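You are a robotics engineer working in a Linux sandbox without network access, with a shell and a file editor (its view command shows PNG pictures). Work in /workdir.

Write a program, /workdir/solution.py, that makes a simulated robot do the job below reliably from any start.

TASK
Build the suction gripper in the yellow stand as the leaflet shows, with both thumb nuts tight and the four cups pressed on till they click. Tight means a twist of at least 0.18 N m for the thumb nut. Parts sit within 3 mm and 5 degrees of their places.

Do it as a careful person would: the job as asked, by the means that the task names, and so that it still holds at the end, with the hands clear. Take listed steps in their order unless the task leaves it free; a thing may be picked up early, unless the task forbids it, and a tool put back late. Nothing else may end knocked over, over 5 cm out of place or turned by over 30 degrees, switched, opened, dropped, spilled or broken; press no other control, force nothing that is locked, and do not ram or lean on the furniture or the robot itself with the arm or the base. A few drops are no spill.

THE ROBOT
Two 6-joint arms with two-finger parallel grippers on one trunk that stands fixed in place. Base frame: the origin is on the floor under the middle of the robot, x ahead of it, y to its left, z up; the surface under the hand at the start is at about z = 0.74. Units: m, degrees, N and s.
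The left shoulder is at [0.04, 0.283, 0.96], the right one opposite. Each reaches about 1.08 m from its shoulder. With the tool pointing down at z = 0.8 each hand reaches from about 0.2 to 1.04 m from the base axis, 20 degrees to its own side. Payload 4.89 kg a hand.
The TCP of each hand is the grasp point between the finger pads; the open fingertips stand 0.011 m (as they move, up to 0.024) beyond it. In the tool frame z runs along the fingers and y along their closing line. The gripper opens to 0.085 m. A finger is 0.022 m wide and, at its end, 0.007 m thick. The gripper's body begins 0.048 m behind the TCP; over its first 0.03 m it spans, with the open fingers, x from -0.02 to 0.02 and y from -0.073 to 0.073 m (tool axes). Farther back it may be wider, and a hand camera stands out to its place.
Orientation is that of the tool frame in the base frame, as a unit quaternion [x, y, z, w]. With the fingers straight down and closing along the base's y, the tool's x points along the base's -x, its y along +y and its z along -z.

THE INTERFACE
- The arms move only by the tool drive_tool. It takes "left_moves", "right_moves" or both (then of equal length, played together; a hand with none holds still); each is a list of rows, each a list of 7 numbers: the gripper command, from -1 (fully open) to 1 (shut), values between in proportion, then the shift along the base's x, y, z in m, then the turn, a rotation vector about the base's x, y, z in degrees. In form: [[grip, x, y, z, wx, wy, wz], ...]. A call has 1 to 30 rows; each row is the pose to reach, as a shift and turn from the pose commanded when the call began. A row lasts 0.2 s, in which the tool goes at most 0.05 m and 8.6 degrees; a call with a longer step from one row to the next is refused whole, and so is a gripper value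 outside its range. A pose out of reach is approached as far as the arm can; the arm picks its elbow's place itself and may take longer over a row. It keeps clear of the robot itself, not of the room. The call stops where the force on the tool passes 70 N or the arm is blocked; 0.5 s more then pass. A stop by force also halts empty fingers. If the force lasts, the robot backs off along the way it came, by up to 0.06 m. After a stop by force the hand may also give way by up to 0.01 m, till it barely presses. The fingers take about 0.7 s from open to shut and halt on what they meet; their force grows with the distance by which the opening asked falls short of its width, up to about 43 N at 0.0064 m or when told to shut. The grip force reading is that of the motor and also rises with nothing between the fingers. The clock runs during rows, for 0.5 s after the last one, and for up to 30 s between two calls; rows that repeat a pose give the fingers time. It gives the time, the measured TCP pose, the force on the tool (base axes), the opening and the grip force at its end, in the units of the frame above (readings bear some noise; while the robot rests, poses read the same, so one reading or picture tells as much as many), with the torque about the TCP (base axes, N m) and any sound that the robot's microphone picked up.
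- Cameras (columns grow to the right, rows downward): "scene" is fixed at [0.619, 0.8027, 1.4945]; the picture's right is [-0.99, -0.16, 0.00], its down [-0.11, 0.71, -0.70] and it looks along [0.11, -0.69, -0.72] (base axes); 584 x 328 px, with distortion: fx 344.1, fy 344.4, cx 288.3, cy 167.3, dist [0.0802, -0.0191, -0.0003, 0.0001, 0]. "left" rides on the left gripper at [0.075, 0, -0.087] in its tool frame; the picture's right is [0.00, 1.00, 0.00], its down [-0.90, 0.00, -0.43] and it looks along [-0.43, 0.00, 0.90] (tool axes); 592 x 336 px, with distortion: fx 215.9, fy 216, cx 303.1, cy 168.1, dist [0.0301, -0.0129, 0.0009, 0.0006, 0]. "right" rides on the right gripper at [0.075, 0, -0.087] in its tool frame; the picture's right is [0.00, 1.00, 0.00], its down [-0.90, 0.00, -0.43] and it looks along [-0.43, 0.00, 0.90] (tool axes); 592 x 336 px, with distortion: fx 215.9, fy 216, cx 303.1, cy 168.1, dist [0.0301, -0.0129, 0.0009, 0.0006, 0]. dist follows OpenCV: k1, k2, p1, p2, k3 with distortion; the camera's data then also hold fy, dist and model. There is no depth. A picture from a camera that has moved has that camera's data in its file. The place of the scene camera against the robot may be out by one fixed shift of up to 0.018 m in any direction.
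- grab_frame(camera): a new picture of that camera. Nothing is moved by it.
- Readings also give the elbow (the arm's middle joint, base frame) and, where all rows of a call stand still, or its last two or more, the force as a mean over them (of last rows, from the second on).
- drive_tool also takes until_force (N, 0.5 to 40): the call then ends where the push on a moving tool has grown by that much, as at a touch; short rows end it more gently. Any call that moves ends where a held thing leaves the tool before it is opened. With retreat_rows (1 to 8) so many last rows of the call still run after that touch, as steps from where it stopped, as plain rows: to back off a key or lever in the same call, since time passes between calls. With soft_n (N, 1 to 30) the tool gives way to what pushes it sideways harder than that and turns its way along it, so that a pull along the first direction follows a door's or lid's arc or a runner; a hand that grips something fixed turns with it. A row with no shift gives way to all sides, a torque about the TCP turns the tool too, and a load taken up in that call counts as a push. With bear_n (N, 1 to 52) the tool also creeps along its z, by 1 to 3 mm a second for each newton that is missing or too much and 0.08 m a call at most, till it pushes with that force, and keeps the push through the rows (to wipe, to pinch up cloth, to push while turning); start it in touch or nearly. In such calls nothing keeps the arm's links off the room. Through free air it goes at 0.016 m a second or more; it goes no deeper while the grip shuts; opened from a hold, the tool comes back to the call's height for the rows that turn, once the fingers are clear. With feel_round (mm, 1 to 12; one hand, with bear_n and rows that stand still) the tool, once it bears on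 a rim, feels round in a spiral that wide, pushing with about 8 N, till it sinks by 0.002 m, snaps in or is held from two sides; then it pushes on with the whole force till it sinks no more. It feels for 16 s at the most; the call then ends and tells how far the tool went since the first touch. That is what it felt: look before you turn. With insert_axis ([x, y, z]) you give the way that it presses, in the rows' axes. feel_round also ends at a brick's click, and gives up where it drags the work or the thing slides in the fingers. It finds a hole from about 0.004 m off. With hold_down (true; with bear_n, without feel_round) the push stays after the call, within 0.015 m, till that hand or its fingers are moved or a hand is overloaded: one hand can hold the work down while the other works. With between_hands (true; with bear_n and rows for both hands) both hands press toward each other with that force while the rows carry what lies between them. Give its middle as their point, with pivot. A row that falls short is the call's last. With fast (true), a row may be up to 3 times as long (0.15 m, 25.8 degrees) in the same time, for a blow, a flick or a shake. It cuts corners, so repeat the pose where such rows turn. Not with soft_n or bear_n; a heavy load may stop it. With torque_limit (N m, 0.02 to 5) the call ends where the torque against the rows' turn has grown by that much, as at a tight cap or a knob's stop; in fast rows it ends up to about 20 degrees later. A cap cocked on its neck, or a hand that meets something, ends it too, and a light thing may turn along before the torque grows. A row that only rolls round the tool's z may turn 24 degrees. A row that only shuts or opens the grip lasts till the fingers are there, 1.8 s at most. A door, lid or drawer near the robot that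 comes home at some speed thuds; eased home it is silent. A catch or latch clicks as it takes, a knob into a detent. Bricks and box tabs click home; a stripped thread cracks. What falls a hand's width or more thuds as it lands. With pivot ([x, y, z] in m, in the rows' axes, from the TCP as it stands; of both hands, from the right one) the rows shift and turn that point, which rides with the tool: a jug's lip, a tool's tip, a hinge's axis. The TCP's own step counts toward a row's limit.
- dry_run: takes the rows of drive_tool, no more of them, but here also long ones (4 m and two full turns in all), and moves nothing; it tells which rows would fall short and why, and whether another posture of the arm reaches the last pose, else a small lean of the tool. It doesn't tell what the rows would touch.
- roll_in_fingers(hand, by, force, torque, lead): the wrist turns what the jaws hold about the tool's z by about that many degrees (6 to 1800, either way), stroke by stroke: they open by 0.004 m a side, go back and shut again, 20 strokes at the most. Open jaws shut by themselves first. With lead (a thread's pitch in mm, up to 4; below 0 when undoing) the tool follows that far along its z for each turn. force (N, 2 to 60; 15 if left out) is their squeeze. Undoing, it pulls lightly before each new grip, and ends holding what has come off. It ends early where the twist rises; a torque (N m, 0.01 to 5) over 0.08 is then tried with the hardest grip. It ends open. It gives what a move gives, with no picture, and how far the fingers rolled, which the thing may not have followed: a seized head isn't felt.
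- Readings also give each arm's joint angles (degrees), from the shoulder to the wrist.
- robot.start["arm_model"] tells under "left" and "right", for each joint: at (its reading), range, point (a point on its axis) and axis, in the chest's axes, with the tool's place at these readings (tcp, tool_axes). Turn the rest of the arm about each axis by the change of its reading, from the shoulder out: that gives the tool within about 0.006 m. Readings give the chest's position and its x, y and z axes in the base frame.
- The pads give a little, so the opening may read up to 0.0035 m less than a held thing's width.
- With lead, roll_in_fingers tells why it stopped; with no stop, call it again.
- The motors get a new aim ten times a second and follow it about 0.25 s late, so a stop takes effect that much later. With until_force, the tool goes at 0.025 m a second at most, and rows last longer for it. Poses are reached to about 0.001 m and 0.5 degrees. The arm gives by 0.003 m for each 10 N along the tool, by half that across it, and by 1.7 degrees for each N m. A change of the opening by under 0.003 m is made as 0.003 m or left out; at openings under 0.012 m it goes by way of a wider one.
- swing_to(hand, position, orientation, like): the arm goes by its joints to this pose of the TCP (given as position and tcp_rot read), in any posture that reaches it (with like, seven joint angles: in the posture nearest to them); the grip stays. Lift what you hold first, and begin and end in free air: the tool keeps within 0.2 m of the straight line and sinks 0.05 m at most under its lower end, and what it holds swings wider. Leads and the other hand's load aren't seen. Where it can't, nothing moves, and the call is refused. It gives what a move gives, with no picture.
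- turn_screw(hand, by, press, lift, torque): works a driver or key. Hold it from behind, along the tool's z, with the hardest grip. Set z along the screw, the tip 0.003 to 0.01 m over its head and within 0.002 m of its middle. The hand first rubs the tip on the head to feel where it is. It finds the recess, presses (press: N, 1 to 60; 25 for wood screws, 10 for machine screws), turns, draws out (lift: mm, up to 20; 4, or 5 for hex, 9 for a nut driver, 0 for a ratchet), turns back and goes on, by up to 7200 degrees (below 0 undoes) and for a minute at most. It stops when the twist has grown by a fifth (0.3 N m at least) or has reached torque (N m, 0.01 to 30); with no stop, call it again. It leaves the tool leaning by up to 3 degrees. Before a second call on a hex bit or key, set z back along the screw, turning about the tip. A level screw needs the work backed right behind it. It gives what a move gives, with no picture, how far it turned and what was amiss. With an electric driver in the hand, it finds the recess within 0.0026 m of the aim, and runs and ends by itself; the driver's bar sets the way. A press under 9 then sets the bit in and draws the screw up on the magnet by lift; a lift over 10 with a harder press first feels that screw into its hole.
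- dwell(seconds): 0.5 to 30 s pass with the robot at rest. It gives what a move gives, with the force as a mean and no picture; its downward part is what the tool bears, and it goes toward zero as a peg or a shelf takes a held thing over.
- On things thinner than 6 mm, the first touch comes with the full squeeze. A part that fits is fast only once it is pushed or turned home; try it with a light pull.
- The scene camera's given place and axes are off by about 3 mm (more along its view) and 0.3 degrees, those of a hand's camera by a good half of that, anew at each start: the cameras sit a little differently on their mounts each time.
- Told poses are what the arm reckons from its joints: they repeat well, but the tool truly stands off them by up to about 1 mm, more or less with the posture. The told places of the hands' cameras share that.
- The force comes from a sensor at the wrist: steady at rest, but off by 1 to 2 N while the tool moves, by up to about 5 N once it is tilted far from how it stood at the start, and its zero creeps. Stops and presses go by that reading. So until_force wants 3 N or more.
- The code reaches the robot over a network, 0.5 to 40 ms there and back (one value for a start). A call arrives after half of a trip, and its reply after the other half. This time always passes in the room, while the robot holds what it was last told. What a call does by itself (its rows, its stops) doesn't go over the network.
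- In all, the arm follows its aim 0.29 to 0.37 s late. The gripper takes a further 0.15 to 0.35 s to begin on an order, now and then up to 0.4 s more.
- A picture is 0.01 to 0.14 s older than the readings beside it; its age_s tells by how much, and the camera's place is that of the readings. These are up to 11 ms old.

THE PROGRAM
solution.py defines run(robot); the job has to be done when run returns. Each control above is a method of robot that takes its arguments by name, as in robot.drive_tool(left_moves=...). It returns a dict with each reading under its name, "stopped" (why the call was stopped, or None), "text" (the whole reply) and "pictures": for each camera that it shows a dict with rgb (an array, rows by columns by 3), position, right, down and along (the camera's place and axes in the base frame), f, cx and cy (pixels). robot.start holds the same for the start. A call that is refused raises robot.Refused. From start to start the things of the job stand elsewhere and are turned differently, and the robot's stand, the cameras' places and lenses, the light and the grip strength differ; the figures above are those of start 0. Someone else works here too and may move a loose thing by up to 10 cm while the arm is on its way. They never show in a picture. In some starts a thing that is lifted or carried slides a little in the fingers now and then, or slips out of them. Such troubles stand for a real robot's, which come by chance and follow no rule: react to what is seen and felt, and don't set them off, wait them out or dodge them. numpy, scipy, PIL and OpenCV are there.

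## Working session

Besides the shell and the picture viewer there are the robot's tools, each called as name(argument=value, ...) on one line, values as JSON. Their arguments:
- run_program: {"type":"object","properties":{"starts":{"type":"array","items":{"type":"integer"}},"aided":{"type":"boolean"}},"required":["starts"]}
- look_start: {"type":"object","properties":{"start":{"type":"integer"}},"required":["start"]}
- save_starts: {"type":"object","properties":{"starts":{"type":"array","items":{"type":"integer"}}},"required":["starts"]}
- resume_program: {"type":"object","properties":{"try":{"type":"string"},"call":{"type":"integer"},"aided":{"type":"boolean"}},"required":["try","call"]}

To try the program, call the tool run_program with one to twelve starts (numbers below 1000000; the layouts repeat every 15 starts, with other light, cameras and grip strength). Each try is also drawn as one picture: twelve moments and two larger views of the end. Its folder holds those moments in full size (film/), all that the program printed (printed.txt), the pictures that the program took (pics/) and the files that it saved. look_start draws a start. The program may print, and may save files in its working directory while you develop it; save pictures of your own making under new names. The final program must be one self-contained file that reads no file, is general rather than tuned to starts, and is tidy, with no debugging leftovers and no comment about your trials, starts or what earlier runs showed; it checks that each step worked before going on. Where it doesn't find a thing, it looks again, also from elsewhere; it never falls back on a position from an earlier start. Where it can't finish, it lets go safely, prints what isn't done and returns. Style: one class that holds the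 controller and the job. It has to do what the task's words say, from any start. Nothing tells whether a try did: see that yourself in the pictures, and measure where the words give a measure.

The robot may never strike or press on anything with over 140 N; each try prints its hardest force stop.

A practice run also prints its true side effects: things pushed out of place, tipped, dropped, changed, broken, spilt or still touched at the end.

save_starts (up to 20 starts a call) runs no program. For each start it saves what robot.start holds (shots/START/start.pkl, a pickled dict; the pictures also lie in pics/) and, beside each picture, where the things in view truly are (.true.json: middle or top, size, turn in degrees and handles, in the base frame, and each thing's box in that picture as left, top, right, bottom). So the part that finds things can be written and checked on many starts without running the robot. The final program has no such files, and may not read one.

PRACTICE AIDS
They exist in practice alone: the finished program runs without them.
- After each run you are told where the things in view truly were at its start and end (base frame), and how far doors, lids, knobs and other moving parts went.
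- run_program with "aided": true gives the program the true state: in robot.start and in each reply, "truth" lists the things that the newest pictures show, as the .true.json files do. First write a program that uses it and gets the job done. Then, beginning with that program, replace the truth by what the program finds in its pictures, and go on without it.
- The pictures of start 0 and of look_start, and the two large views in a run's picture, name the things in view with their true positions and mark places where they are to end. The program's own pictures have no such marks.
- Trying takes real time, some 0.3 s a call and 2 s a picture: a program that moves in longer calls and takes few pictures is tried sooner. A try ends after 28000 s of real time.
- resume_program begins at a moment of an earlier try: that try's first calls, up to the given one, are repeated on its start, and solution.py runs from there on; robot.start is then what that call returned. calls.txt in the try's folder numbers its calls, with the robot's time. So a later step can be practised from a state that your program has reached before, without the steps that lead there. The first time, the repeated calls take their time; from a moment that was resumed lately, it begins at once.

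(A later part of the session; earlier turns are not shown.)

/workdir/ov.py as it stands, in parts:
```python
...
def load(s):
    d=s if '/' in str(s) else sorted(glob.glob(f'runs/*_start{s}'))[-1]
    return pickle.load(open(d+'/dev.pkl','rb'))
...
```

run_program(starts=[436,437,438,439,440,441,442,443,444,445])

```text
start 436: the program ran to its end; ended at 951 s after 390 calls; force stops 0; side effects: none; picture: runs/056_start436/film.png
truly, at the start (base frame, m): ejector housing middle [0.916, 0.337, 0.777], turned 105.0 degrees; ejector cartridge middle [0.69, -0.36, 0.759], turned 7.0 degrees; ejector cartridge middle [0.895, -0.241, 0.764], turned -2.0 degrees; silencer middle [0.732, -0.133, 0.759], turned 72.0 degrees; gasket middle [0.766, 0.291, 0.756], turned -111.0 degrees; cup bar middle [0.668, 0.1, 0.756], turned -89.0 degrees; bronze strainer middle [0.88, 0.202, 0.75], turned -56.0 degrees; bronze strainer middle [0.867, 0.066, 0.758], turned -33.0 degrees; bronze strainer middle [0.934, -0.069, 0.75], turned 147.0 degrees; bronze strainer middle [0.987, -0.145, 0.75], turned 87.0 degrees; thumb nut middle [0.676, 0.302, 0.753], turned -131.0 degrees; thumb nut middle [0.996, 0.125, 0.753], turned 133.0 degrees; bellows cup middle [0.715, -0.289, 0.76], turned -24.0 degrees; bellows cup middle [0.68, -0.102, 0.76], turned -176.0 degrees; bellows cup middle [1.0, -0.051, 0.76], turned 98.0 degrees; bellows cup middle [0.675, -0.228, 0.76], turned 178.0 degrees
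truly, at the end (base frame, m): ejector housing middle [0.85, 0.06, 0.789], turned 90.0 degrees; gasket middle [0.85, 0.06, 0.794], turned -90.0 degrees; cup bar middle [0.85, 0.06, 0.812], turned -89.0 degrees; bronze strainer middle [0.849, 0.094, 0.83], turned -25.0 degrees; bronze strainer middle [0.85, 0.026, 0.83], turned -138.0 degrees; bronze strainer middle [0.851, -0.042, 0.83], turned 163.0 degrees; thumb nut middle [0.85, 0.128, 0.827], turned -158.0 degrees; thumb nut middle [0.85, -0.008, 0.827], turned 106.0 degrees; bellows cup middle [0.851, -0.042, 0.839], turned 50.0 degrees; bellows cup middle [0.849, 0.094, 0.839], turned 139.0 degrees; bellows cup middle [0.848, 0.162, 0.839], turned 68.0 degrees; bellows cup middle [0.85, 0.026, 0.839], turned 151.0 degrees; gasket rest middle [0.767, 0.29, 0.747], turned -111.0 degrees

start 437: the program ran to its end; ended at 927 s after 379 calls; force stops 0; side effects: none; picture: runs/056_start437/film.png
truly, at the start (base frame, m): ejector housing middle [0.948, 0.313, 0.777], turned -74.0 degrees; ejector cartridge middle [0.692, -0.26, 0.759], turned -122.0 degrees; ejector cartridge middle [0.797, -0.244, 0.759], turned 44.0 degrees; silencer middle [1.013, -0.002, 0.759], turned -12.0 degrees; gasket middle [0.808, 0.263, 0.756], turned -99.0 degrees; cup bar middle [0.713, 0.042, 0.756], turned -90.0 degrees; bronze strainer middle [0.944, 0.033, 0.75], turned -40.0 degrees; bronze strainer middle [1.042, -0.291, 0.75], turned -93.0 degrees; bronze strainer middle [0.765, -0.079, 0.75], turned -51.0 degrees; bronze strainer middle [0.915, -0.148, 0.75], turned -104.0 degrees; thumb nut middle [0.669, 0.272, 0.753], turned 6.0 degrees; thumb nut middle [0.724, 0.201, 0.753], turned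 23.0 degrees; bellows cup middle [0.78, -0.39, 0.76], turned 55.0 degrees; bellows cup middle [0.775, 0.0, 0.76], turned 87.0 degrees; bellows cup middle [0.641, 0.055, 0.76], turned -176.0 degrees; bellows cup middle [0.786, -0.185, 0.76], turned 84.0 degrees
truly, at the end (base frame, m): ejector housing middle [0.85, 0.009, 0.789], turned -90.0 degrees; gasket middle [0.85, 0.01, 0.794], turned -91.0 degrees; cup bar middle [0.85, 0.01, 0.812], turned -91.0 degrees; bronze strainer middle [0.851, 0.112, 0.83], turned 34.0 degrees; bronze strainer middle [0.848, -0.092, 0.83], turned 173.0 degrees; bronze strainer middle [0.85, 0.044, 0.83], turned -97.0 degrees; bronze strainer middle [0.85, -0.024, 0.83], turned -105.0 degrees; thumb nut middle [0.85, 0.077, 0.827], turned -22.0 degrees; thumb nut middle [0.85, -0.059, 0.827], turned -8.0 degrees; bellows cup middle [0.849, -0.092, 0.839], turned 112.0 degrees; bellows cup middle [0.85, 0.044, 0.839], turned 29.0 degrees; bellows cup middle [0.851, 0.112, 0.839], turned 166.0 degrees; bellows cup middle [0.849, -0.024, 0.839], turned 122.0 degrees; black plug middle [0.765, 0.597, 0.747], turned 171.0 degrees; gasket rest middle [0.808, 0.264, 0.747], turned -99.0 degrees; yellow plug middle [0.8, 0.677, 0.747], turned 171.0 degrees

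start 438: the program ran to its end; ended at 907 s after 366 calls; force stops 0; side effects: none; picture: runs/056_start438/film.png
truly, at the start (base frame, m): ejector housing middle [0.952, 0.283, 0.777], turned 92.0 degrees; ejector cartridge middle [0.778, -0.382, 0.759], turned 139.0 degrees; ejector cartridge middle [0.702, -0.325, 0.759], turned -61.0 degrees; silencer middle [0.77, 0.06, 0.759], turned -70.0 degrees; gasket middle [0.764, 0.305, 0.756], turned -84.0 degrees; cup bar middle [0.692, 0.018, 0.756], turned -81.0 degrees; bronze strainer middle [0.947, -0.066, 0.75], turned 99.0 degrees; bronze strainer middle [0.707, -0.267, 0.75], turned -98.0 degrees; bronze strainer middle [0.844, 0.03, 0.758], turned 120.0 degrees; bronze strainer middle [0.782, -0.245, 0.75], turned 125.0 degrees; thumb nut middle [0.657, 0.299, 0.753], turned -109.0 degrees; thumb nut middle [0.685, 0.193, 0.753], turned -80.0 degrees; bellows cup middle [1.017, -0.221, 0.76], turned -23.0 degrees; bellows cup middle [0.942, -0.126, 0.76], turned 121.0 degrees; bellows cup middle [0.776, -0.183, 0.76], turned 101.0 degrees; bellows cup middle [0.666, -0.209, 0.76], turned 176.0 degrees
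truly, at the end (base frame, m): ejector housing middle [0.85, 0.009, 0.789], turned 90.0 degrees; gasket middle [0.849, 0.01, 0.794], turned -90.0 degrees; cup bar middle [0.85, 0.01, 0.812], turned -91.0 degrees; bronze strainer middle [0.851, 0.044, 0.83], turned 113.0 degrees; bronze strainer middle [0.849, -0.092, 0.83], turned -83.0 degrees; bronze strainer middle [0.851, 0.112, 0.83], turned 120.0 degrees; bronze strainer middle [0.85, -0.024, 0.83], turned -175.0 degrees; thumb nut middle [0.85, 0.077, 0.827], turned -137.0 degrees; thumb nut middle [0.85, -0.059, 0.827], turned -113.0 degrees; bellows cup middle [0.85, -0.092, 0.839], turned 24.0 degrees; bellows cup middle [0.851, 0.112, 0.839], turned -178.0 degrees; bellows cup middle [0.851, 0.044, 0.839], turned 64.0 degrees; bellows cup middle [0.85, -0.024, 0.839], turned -160.0 degrees

start 439: the program ran to its end; ended at 951 s after 385 calls; force stops 0; side effects: none; picture: runs/056_start439/film.png
truly, at the start (base frame, m): ejector housing middle [0.961, 0.437, 0.777], turned 41.0 degrees; ejector cartridge middle [0.959, 0.08, 0.759], turned 87.0 degrees; ejector cartridge middle [0.787, -0.281, 0.759], turned -19.0 degrees; silencer middle [0.652, -0.07, 0.759], turned -143.0 degrees; gasket middle [0.815, 0.325, 0.756], turned -90.0 degrees; cup bar middle [0.739, 0.114, 0.756], turned -83.0 degrees; bronze strainer middle [0.722, -0.319, 0.75], turned -126.0 degrees; bronze strainer middle [0.688, -0.262, 0.75], turned 158.0 degrees; bronze strainer middle [0.724, -0.182, 0.75], turned -100.0 degrees; bronze strainer middle [0.826, -0.352, 0.75], turned -160.0 degrees; thumb nut middle [0.938, 0.2, 0.753], turned 59.0 degrees; thumb nut middle [0.689, 0.34, 0.753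], turned 132.0 degrees; bellows cup middle [0.912, 0.097, 0.76], turned -94.0 degrees; bellows cup middle [0.861, -0.09, 0.76], turned -15.0 degrees; bellows cup middle [0.67, -0.182, 0.76], turned 40.0 degrees; bellows cup middle [0.791, -0.128, 0.76], turned 16.0 degrees
truly, at the end (base frame, m): ejector housing middle [0.85, 0.06, 0.789], turned -90.0 degrees; gasket middle [0.85, 0.061, 0.794], turned -90.0 degrees; cup bar middle [0.85, 0.06, 0.812], turned -90.0 degrees; bronze strainer middle [0.849, 0.026, 0.83], turned -36.0 degrees; bronze strainer middle [0.85, 0.093, 0.83], turned 113.0 degrees; bronze strainer middle [0.85, -0.042, 0.83], turned -85.0 degrees; thumb nut middle [0.85, -0.008, 0.827], turned 28.0 degrees; thumb nut middle [0.85, 0.128, 0.827], turned 103.0 degrees; bellows cup middle [0.849, 0.162, 0.839], turned -92.0 degrees; bellows cup middle [0.85, 0.094, 0.839], turned -52.0 degrees; bellows cup middle [0.85, -0.042, 0.839], turned 40.0 degrees; bellows cup middle [0.85, 0.026, 0.839], turned -1.0 degrees; gasket rest middle [0.816, 0.325, 0.747], turned -90.0 degrees

start 440: the program ran to its end; ended at 924 s after 361 calls; force stops 0; side effects: none; picture: runs/056_start440/film.png
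truly, at the start (base frame, m): ejector housing middle [0.957, 0.294, 0.777], turned 13.0 degrees; ejector cartridge middle [0.788, -0.274, 0.759], turned -158.0 degrees; ejector cartridge middle [0.696, -0.39, 0.759], turned -18.0 degrees; silencer middle [0.981, -0.344, 0.759], turned 0.0 degrees; gasket middle [0.794, 0.246, 0.756], turned -74.0 degrees; cup bar middle [0.699, 0.042, 0.756], turned -88.0 degrees; bronze strainer middle [0.763, 0.112, 0.75], turned 129.0 degrees; bronze strainer middle [0.831, -0.146, 0.75], turned -25.0 degrees; bronze strainer middle [0.869, -0.389, 0.75], turned -130.0 degrees; bronze strainer middle [0.753, -0.116, 0.75], turned 77.0 degrees; thumb nut middle [0.658, 0.264, 0.753], turned 106.0 degrees; thumb nut middle [0.905, 0.113, 0.753], turned 142.0 degrees; bellows cup middle [0.663, -0.247, 0.76], turned 136.0 degrees; bellows cup middle [0.951, -0.118, 0.76], turned -80.0 degrees; bellows cup middle [0.977, -0.047, 0.76], turned -140.0 degrees; bellows cup middle [0.738, -0.301, 0.76], turned 109.0 degrees
truly, at the end (base frame, m): ejector housing middle [0.85, 0.01, 0.789], turned -90.0 degrees; gasket middle [0.85, 0.011, 0.794], turned -90.0 degrees; cup bar middle [0.85, 0.011, 0.812], turned -90.0 degrees; bronze strainer middle [0.85, 0.112, 0.83], turned 83.0 degrees; bronze strainer middle [0.85, 0.044, 0.83], turned 61.0 degrees; thumb nut middle [0.851, 0.078, 0.827], turned 75.0 degrees; thumb nut middle [0.85, -0.058, 0.827], turned 111.0 degrees; bellows cup middle [0.85, -0.023, 0.839], turned -149.0 degrees; bellows cup middle [0.85, 0.045, 0.839], turned -21.0 degrees; bellows cup middle [0.85, 0.113, 0.839], turned -107.0 degrees; bellows cup middle [0.85, -0.091, 0.839], turned 153.0 degrees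; black plug middle [0.765, 0.597, 0.747], turned 171.0 degrees; gasket rest middle [0.793, 0.246, 0.747], turned -74.0 degrees; yellow plug middle [0.8, 0.677, 0.747], turned 171.0 degrees

start 441: the program ran to its end; ended at 916 s after 355 calls; force stops 0; side effects: none; picture: runs/056_start441/film.png
truly, at the start (base frame, m): ejector housing middle [0.949, 0.351, 0.777], turned 83.0 degrees; ejector cartridge middle [0.975, -0.261, 0.759], turned 69.0 degrees; ejector cartridge middle [0.747, -0.048, 0.759], turned 168.0 degrees; silencer middle [0.707, -0.196, 0.759], turned 105.0 degrees; gasket middle [0.755, 0.231, 0.756], turned -75.0 degrees; cup bar middle [0.68, 0.002, 0.756], turned -90.0 degrees; bronze strainer middle [0.683, -0.319, 0.75], turned -107.0 degrees; bronze strainer middle [0.86, 0.05, 0.758], turned -11.0 degrees; bronze strainer middle [0.786, -0.257, 0.75], turned 110.0 degrees; bronze strainer middle [0.766, -0.34, 0.75], turned -32.0 degrees; thumb nut middle [0.71, 0.358, 0.753], turned 13.0 degrees; thumb nut middle [1.007, 0.146, 0.753], turned 54.0 degrees; bellows cup middle [0.76, 0.103, 0.76], turned -75.0 degrees; bellows cup middle [0.85, -0.409, 0.76], turned -147.0 degrees; bellows cup middle [0.943, 0.064, 0.76], turned 146.0 degrees; bellows cup middle [0.946, -0.109, 0.76], turned 58.0 degrees
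truly, at the end (base frame, m): ejector housing middle [0.85, 0.01, 0.789], turned -90.0 degrees; gasket middle [0.85, 0.011, 0.794], turned -90.0 degrees; cup bar middle [0.85, 0.011, 0.812], turned -90.0 degrees; bronze strainer middle [0.85, -0.023, 0.83], turned -16.0 degrees; bronze strainer middle [0.848, 0.113, 0.83], turned -100.0 degrees; bronze strainer middle [0.849, 0.044, 0.83], turned -174.0 degrees; bronze strainer middle [0.85, -0.091, 0.83], turned 59.0 degrees; thumb nut middle [0.85, 0.078, 0.827], turned -14.0 degrees; thumb nut middle [0.85, -0.058, 0.827], turned 27.0 degrees; bellows cup middle [0.849, 0.113, 0.839], turned -119.0 degrees; bellows cup middle [0.85, -0.091, 0.839], turned -54.0 degrees; bellows cup middle [0.849, 0.045, 0.839], turned 75.0 degrees; bellows cup middle [0.85, -0.023, 0.839], turned 102.0 degrees; gasket rest middle [0.755, 0.23, 0.747], turned -75.0 degrees

start 442: the program ran to its end; ended at 904 s after 376 calls; force stops 0; side effects: none; picture: runs/056_start442/film.png
truly, at the start (base frame, m): ejector housing middle [0.96, 0.266, 0.777], turned 88.0 degrees; ejector cartridge middle [0.72, -0.098, 0.759], turned 84.0 degrees; ejector cartridge middle [0.781, 0.091, 0.759], turned 54.0 degrees; silencer middle [0.944, 0.112, 0.759], turned -15.0 degrees; gasket middle [0.851, 0.438, 0.756], turned -70.0 degrees; cup bar middle [0.72, 0.153, 0.756], turned 92.0 degrees; bronze strainer middle [0.773, 0.133, 0.75], turned 40.0 degrees; bronze strainer middle [0.831, 0.191, 0.758], turned -92.0 degrees; bronze strainer middle [1.049, -0.155, 0.75], turned -105.0 degrees; bronze strainer middle [0.801, -0.006, 0.75], turned -99.0 degrees; thumb nut middle [0.748, 0.544, 0.753], turned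 -121.0 degrees; thumb nut middle [0.699, 0.343, 0.753], turned 108.0 degrees; bellows cup middle [0.728, -0.046, 0.76], turned -66.0 degrees; bellows cup middle [0.856, -0.253, 0.76], turned 16.0 degrees; bellows cup middle [0.94, 0.05, 0.76], turned 146.0 degrees; bellows cup middle [0.751, -0.183, 0.76], turned 163.0 degrees
truly, at the end (base frame, m): ejector housing middle [0.85, 0.159, 0.789], turned 90.0 degrees; gasket middle [0.85, 0.159, 0.794], turned -90.0 degrees; cup bar middle [0.85, 0.16, 0.812], turned 90.0 degrees; bronze strainer middle [0.85, 0.194, 0.83], turned -20.0 degrees; bronze strainer middle [0.85, 0.058, 0.83], turned -120.0 degrees; bronze strainer middle [0.85, 0.126, 0.83], turned -114.0 degrees; thumb nut middle [0.85, 0.227, 0.827], turned -146.0 degrees; thumb nut middle [0.85, 0.091, 0.827], turned 77.0 degrees; bellows cup middle [0.849, 0.194, 0.839], turned -112.0 degrees; bellows cup middle [0.85, 0.058, 0.839], turned 75.0 degrees; bellows cup middle [0.849, 0.262, 0.839], turned 91.0 degrees; bellows cup middle [0.85, 0.126, 0.839], turned 125.0 degrees; gasket rest middle [0.852, 0.438, 0.747], turned -70.0 degrees; medium green post middle [0.865, -0.592, 0.782], turned -90.0 degrees; orange plug middle [0.695, 0.752, 0.747], turned 171.0 degrees

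start 443: the program ran to its end; ended at 1003 s after 394 calls; force stops 0; side effects: none; picture: runs/056_start443/film.png
truly, at the start (base frame, m): ejector housing middle [0.911, 0.271, 0.777], turned -103.0 degrees; ejector cartridge middle [0.661, 0.016, 0.759], turned -67.0 degrees; ejector cartridge middle [0.812, -0.286, 0.759], turned 4.0 degrees; silencer middle [0.849, -0.15, 0.759], turned -153.0 degrees; gasket middle [0.815, 0.275, 0.756], turned -90.0 degrees; cup bar middle [0.71, 0.184, 0.756], turned -104.0 degrees; bronze strainer middle [0.944, -0.055, 0.75], turned 125.0 degrees; bronze strainer middle [0.966, 0.142, 0.75], turned 156.0 degrees; bronze strainer middle [0.992, -0.311, 0.75], turned 37.0 degrees; bronze strainer middle [0.829, -0.032, 0.758], turned -41.0 degrees; thumb nut middle [0.707, 0.396, 0.753], turned -6.0 degrees; thumb nut middle [1.006, 0.267, 0.753], turned -125.0 degrees; bellows cup middle [0.652, -0.258, 0.76], turned -47.0 degrees; bellows cup middle [0.782, -0.16, 0.76], turned -83.0 degrees; bellows cup middle [0.779, -0.379, 0.76], turned -170.0 degrees; bellows cup middle [0.759, -0.27, 0.76], turned 67.0 degrees
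truly, at the end (base frame, m): ejector housing middle [0.85, 0.01, 0.789], turned -90.0 degrees; gasket middle [0.85, 0.01, 0.794], turned -90.0 degrees; cup bar middle [0.85, 0.01, 0.812], turned -90.0 degrees; bronze strainer middle [0.85, 0.045, 0.83], turned 141.0 degrees; bronze strainer middle [0.85, 0.113, 0.83], turned -100.0 degrees; bronze strainer middle [0.85, -0.092, 0.83], turned -53.0 degrees; bronze strainer middle [0.851, -0.024, 0.83], turned 35.0 degrees; thumb nut middle [0.85, 0.078, 0.827], turned -50.0 degrees; thumb nut middle [0.85, -0.058, 0.827], turned -153.0 degrees; bellows cup middle [0.85, 0.044, 0.839], turned -62.0 degrees; bellows cup middle [0.85, 0.112, 0.839], turned -163.0 degrees; bellows cup middle [0.85, -0.092, 0.839], turned -96.0 degrees; bellows cup middle [0.85, -0.024, 0.839], turned 127.0 degrees; orange plug middle [0.695, 0.603, 0.747], turned 171.0 degrees; green plug middle [0.66, 0.673, 0.747], turned 171.0 degrees; black plug middle [0.765, 0.598, 0.747], turned 171.0 degrees

start 444: the program ran to its end; ended at 991 s after 398 calls; force stops 0; side effects: none; picture: runs/056_start444/film.png
truly, at the start (base frame, m): ejector housing middle [0.998, 0.337, 0.777], turned -166.0 degrees; ejector cartridge middle [0.97, -0.099, 0.759], turned -154.0 degrees; ejector cartridge middle [0.731, -0.133, 0.759], turned -20.0 degrees; silencer middle [0.786, -0.303, 0.759], turned -110.0 degrees; gasket middle [0.844, 0.297, 0.756], turned -78.0 degrees; cup bar middle [0.668, 0.021, 0.756], turned -94.0 degrees; bronze strainer middle [0.774, 0.013, 0.75], turned -146.0 degrees; bronze strainer middle [0.873, -0.394, 0.75], turned 131.0 degrees; bronze strainer middle [0.993, -0.32, 0.75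], turned -87.0 degrees; bronze strainer middle [0.783, -0.151, 0.75], turned 151.0 degrees; thumb nut middle [0.687, 0.244, 0.753], turned -171.0 degrees; thumb nut middle [0.681, 0.197, 0.753], turned -6.0 degrees; bellows cup middle [0.914, -0.127, 0.76], turned 29.0 degrees; bellows cup middle [0.73, -0.224, 0.76], turned -10.0 degrees; bellows cup middle [0.947, -0.023, 0.76], turned 77.0 degrees; bellows cup middle [0.707, -0.294, 0.76], turned 23.0 degrees
truly, at the end (base frame, m): ejector housing middle [0.85, 0.01, 0.789], turned 90.0 degrees; gasket middle [0.85, 0.01, 0.794], turned -90.0 degrees; cup bar middle [0.85, 0.011, 0.812], turned -90.0 degrees; bronze strainer middle [0.85, 0.113, 0.83], turned 154.0 degrees; bronze strainer middle [0.85, -0.091, 0.83], turned -163.0 degrees; bronze strainer middle [0.85, -0.024, 0.83], turned 2.0 degrees; bronze strainer middle [0.85, 0.044, 0.83], turned 151.0 degrees; thumb nut middle [0.85, 0.078, 0.827], turned -151.0 degrees; thumb nut middle [0.85, -0.058, 0.827], turned -35.0 degrees; bellows cup middle [0.85, 0.045, 0.839], turned 1.0 degrees; bellows cup middle [0.85, -0.023, 0.839], turned 21.0 degrees; bellows cup middle [0.85, 0.113, 0.839], turned 19.0 degrees; bellows cup middle [0.85, -0.091, 0.839], turned 99.0 degrees; orange plug middle [0.695, 0.602, 0.747], turned 171.0 degrees; black plug middle [0.765, 0.597, 0.747], turned 171.0 degrees; purple plug middle [0.73, 0.667, 0.747], turned 171.0 degrees

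start 445: the program ran to its end; ended at 978 s after 401 calls; force stops 0; side effects: none; picture: runs/056_start445/film.png
truly, at the start (base frame, m): ejector housing middle [0.927, 0.457, 0.777], turned -87.0 degrees; ejector cartridge middle [0.737, -0.083, 0.759], turned 76.0 degrees; ejector cartridge middle [0.968, 0.234, 0.759], turned -142.0 degrees; silencer middle [0.965, 0.12, 0.759], turned 116.0 degrees; gasket middle [0.758, 0.454, 0.756], turned -112.0 degrees; cup bar middle [0.707, 0.204, 0.756], turned 74.0 degrees; bronze strainer middle [0.769, -0.188, 0.75], turned 11.0 degrees; bronze strainer middle [0.754, -0.156, 0.75], turned 97.0 degrees; bronze strainer middle [0.978, 0.069, 0.75], turned -93.0 degrees; bronze strainer middle [0.666, -0.12, 0.75], turned 127.0 degrees; thumb nut middle [1.056, 0.495, 0.753], turned 139.0 degrees; thumb nut middle [0.783, 0.631, 0.753], turned 77.0 degrees; bellows cup middle [0.665, 0.004, 0.76], turned 99.0 degrees; bellows cup middle [0.663, -0.067, 0.76], turned -52.0 degrees; bellows cup middle [0.758, 0.008, 0.76], turned 136.0 degrees; bellows cup middle [0.791, -0.073, 0.76], turned -75.0 degrees
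truly, at the end (base frame, m): ejector housing middle [0.85, 0.21, 0.789], turned -90.0 degrees; gasket middle [0.85, 0.209, 0.794], turned -90.0 degrees; cup bar middle [0.85, 0.21, 0.812], turned 90.0 degrees; bronze strainer middle [0.851, 0.108, 0.83], turned -34.0 degrees; bronze strainer middle [0.85, 0.175, 0.83], turned 81.0 degrees; thumb nut middle [0.85, 0.142, 0.827], turned 107.0 degrees; bellows cup middle [0.85, 0.244, 0.839], turned 59.0 degrees; bellows cup middle [0.85, 0.176, 0.839], turned -82.0 degrees; bellows cup middle [0.85, 0.312, 0.839], turned 133.0 degrees; bellows cup middle [0.85, 0.108, 0.839], turned -133.0 degrees; medium green post middle [0.865, -0.542, 0.782], turned -90.0 degrees; short red post middle [0.865, -0.608, 0.77], turned -90.0 degrees
```

```bash
cd /workdir && cmp solution.py cand_056.py && cp solution.py final_056.py && for n in 436 437 438 439 440 441 442 443 444 445; do d=runs/056_start$n; echo "$n printed:$(wc -c < $d/printed.txt) pics:$(ls $d/pics/*.png | wc -l) rolls:$(grep -c roll_in $d/calls.txt)"; done; ls runs/056_start445/film; python3 - <<'E'
import glob,json
import numpy as np
# pairs of pictures 0.25 m apart at search height mark a search for a part that was not where expected
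for n in range(436,446):
    fs=[f for f in sorted(glob.glob(f'runs/056_start{n}/pics/*.json')) if 'true' not in f][3:]
    P=[np.array(json.load(open(f))['position']) for f in fs]
    s=[]
    for i in range(10,len(P)-1):
        d=P[i+1]-P[i]
        if abs(np.linalg.norm(d)-0.25)<0.02 and abs(d[2])<0.02 and abs(d[0])<0.03 and 0.92<P[i][2]<0.96 and fs[i][-10:]==fs[i+1][-10:]:
            s.append((i+3,np.round((P[i]+P[i+1])/2,2)[:2].tolist()))
    print(n,s)
E
```

```text
436 printed:0 pics:106 rolls:8
437 printed:0 pics:102 rolls:8
438 printed:0 pics:98 rolls:8
439 printed:0 pics:107 rolls:8
440 printed:0 pics:102 rolls:8
441 printed:0 pics:99 rolls:8
442 printed:0 pics:101 rolls:8
443 printed:0 pics:112 rolls:8
444 printed:0 pics:111 rolls:9
445 printed:0 pics:114 rolls:8
00_0s.png
01_31s.png
02_62s.png
03_88s.png
04_115s.png
05_151s.png
06_199s.png
07_250s.png
08_436s.png
09_630s.png
10_819s.png
11_978s.png
436 []
437 []
438 []
439 [(98, [0.57, -0.18])]
440 []
441 []
442 []
443 [(22, [0.72, -0.03])]
444 [(76, [0.77, -0.39])]
445 [(47, [0.68, 0.63]), (92, [0.7, 0.19])]
```

View /workdir/runs/056_start445/film.png

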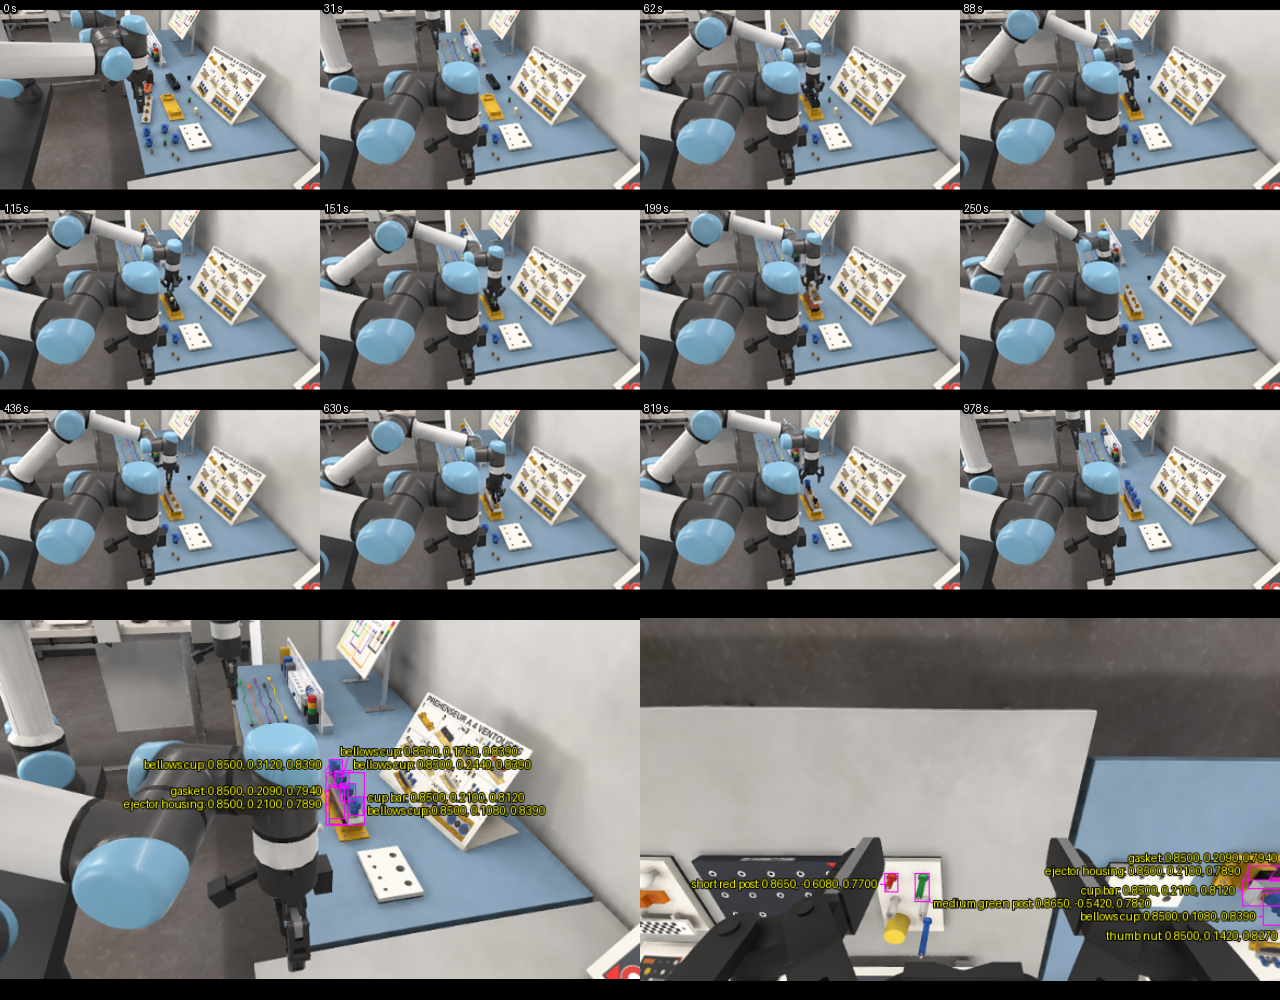

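```bash
cd /workdir && python3 - <<'E'
import glob,cv2,numpy as np,os
rows=[]
for n,i in [(439,98),(443,22),(444,76),(445,47),(445,92)]:
    fs=sorted(glob.glob(f'runs/056_start{n}/pics/*.png'))
    ims=[]
    for k in range(i-3,i+5):
        im=cv2.resize(cv2.imread(fs[k])[:,128:464],(225,225),interpolation=cv2.INTER_AREA)
        cv2.putText(im,'%d #%d %s'%(n,k,os.path.basename(fs[k])[:5]),(2,12),0,0.42,(0,255,255),1); ims.append(im)
    rows.append(np.hstack(ims))
cv2.imwrite('pics/a.png',np.vstack(rows))
ims=[]
for n in range(436,446):
    fs=sorted(glob.glob(f'runs/056_start{n}/pics/*.png'))
    im=cv2.resize(cv2.imread(fs[-1]),(444,252),interpolation=cv2.INTER_AREA)
    cv2.putText(im,str(n),(2,14),0,0.5,(0,255,255),1); ims.append(im)
ims+= [ims[0]*0]*2
cv2.imwrite('pics/b.png',np.vstack([np.hstack(ims[i:i+4]) for i in range(0,12,4)]))
E
```

```text
(no output)
```

View /workdir/pics/a.png

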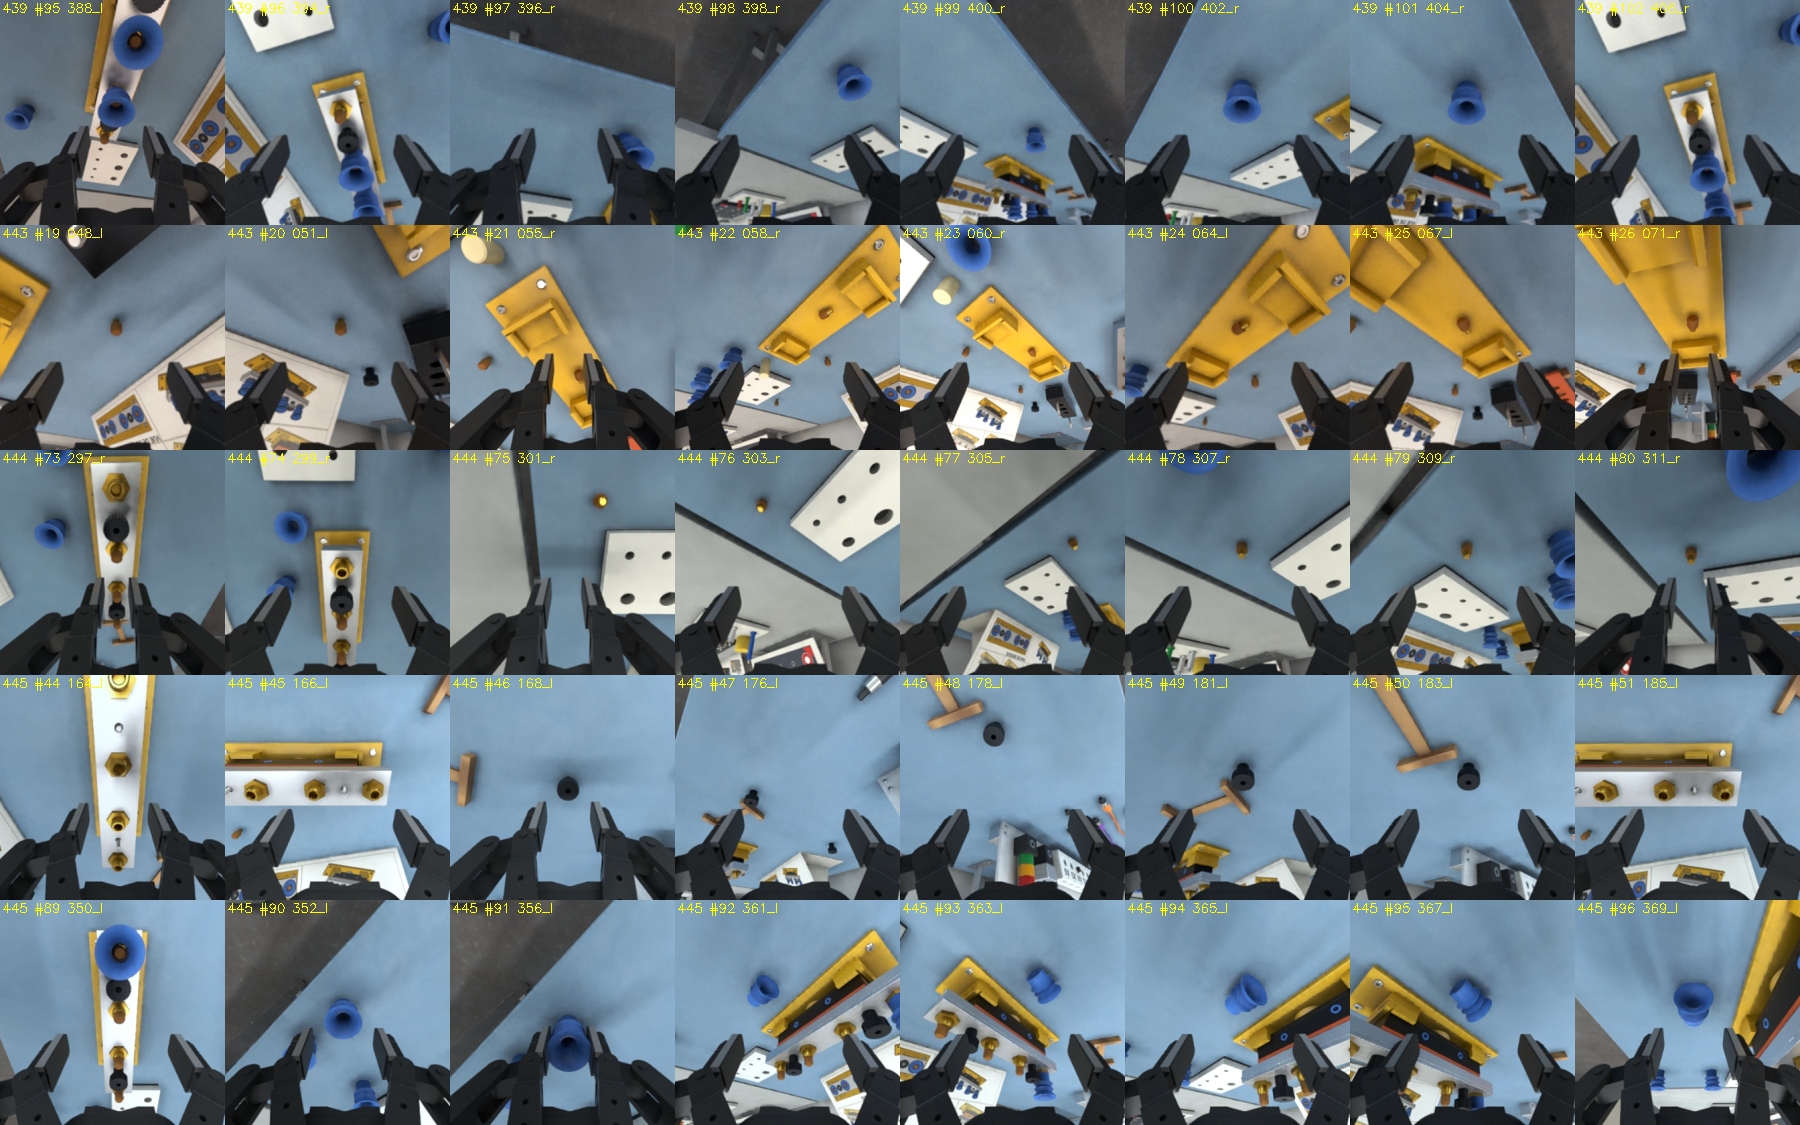

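View /workdir/pics/b.png

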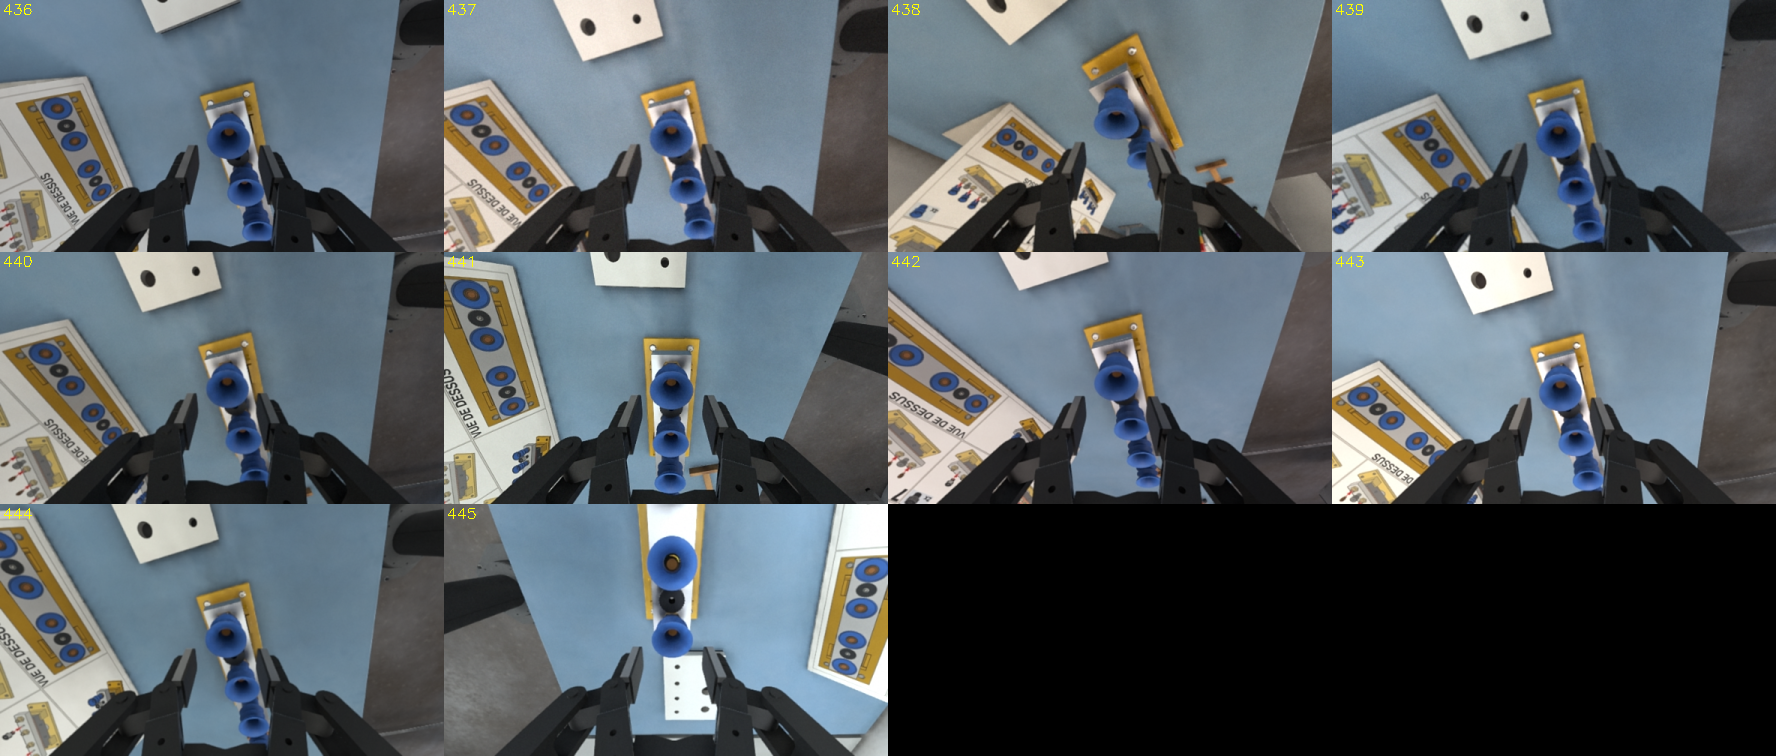

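```bash
cd /workdir && cmp solution.py final_056.py && echo same && grep -nE "^(import|from) " solution.py; grep -nE "^class " solution.py; echo ---; grep -nEi "open\(|pickle|truth|dbg|debug|trial|start [0-9]|earlier run|TODO|imwrite|imread|np\.load" solution.py; echo ---; grep -n "print(" solution.py; echo ---; sed -n 1,22p solution.py; grep -nE "#" solution.py | cut -c1-150 | head -60
```

```text
same
8:from functools import lru_cache
9:from itertools import product
10:from types import SimpleNamespace as Record
12:import cv2
13:import numpy as np
14:from scipy.ndimage import binary_fill_holes, maximum_filter1d
15:from scipy.spatial.distance import cdist
16:from scipy.spatial.transform import Rotation
1061:class Stuck(Exception):
1065:class GripperBuilder:
---
---
1532:                print("Stopped:", reason)
1536:                print(f"Not done: {missing} x {step.kind.name}")
---
"""Builds the four-cup suction gripper in the yellow stand, in the leaflet's order.

The hand cameras find the parts by colour and fit a model of each to its outline.  Every part is
then brought to its place by one loop: look, grasp, carry, look again, feel it in, check.  A part
that was moved, has slid in the fingers or has fallen is found again, stood up and taken anew.
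Lengths are in metres, angles in degrees, poses are 4 x 4 matrices in the base frame.
"""
from functools import lru_cache
from itertools import product
from types import SimpleNamespace as Record

import cv2
import numpy as np
from scipy.ndimage import binary_fill_holes, maximum_filter1d
from scipy.spatial.distance import cdist
from scipy.spatial.transform import Rotation

MM = 0.001
TABLE = 0.74
UP = np.array([0.0, 0.0, 1.0])
SIDE = {"left": 1, "right": -1}
OPEN = 85 * MM
29:# ---------------------------------------------------------------- poses
82:# ---------------------------------------------------------------- shapes (given in mm)
227:# ---------------------------------------------------------------- pictures
229:# Bounds on redness, blueness and brightness as balance() gives them; all three are zero on the table.
320:# ---------------------------------------------------------------- fitting a shape to its outline
491:# ---------------------------------------------------------------- finding things
656:# ---------------------------------------------------------------- room for the arm
758:# ---------------------------------------------------------------- paths
811:# ---------------------------------------------------------------- grips
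1044:# ---------------------------------------------------------------- the robot at work
1046:# Poses (x, y, z, yaw, tilt) from which the hand cameras overlook the table, and where an idle hand waits.
1052:HINT, PRESENT, LIKELY, CLEAR, SURE = 0.07, 0.15, 0.25, 0.35, 0.45  # grades of likeness()
1053:NUT_SNUG, NUT_FIRM, NUT_PITCH = 0.2, 0.3, 1.0  # N m, N m, mm
1079:    # -------------------------------------------------------- moving
1143:    # -------------------------------------------------------- looking
1248:    # -------------------------------------------------------- handling
1372:    # -------------------------------------------------------- fitting the parts
1494:    # -------------------------------------------------------- the job
```

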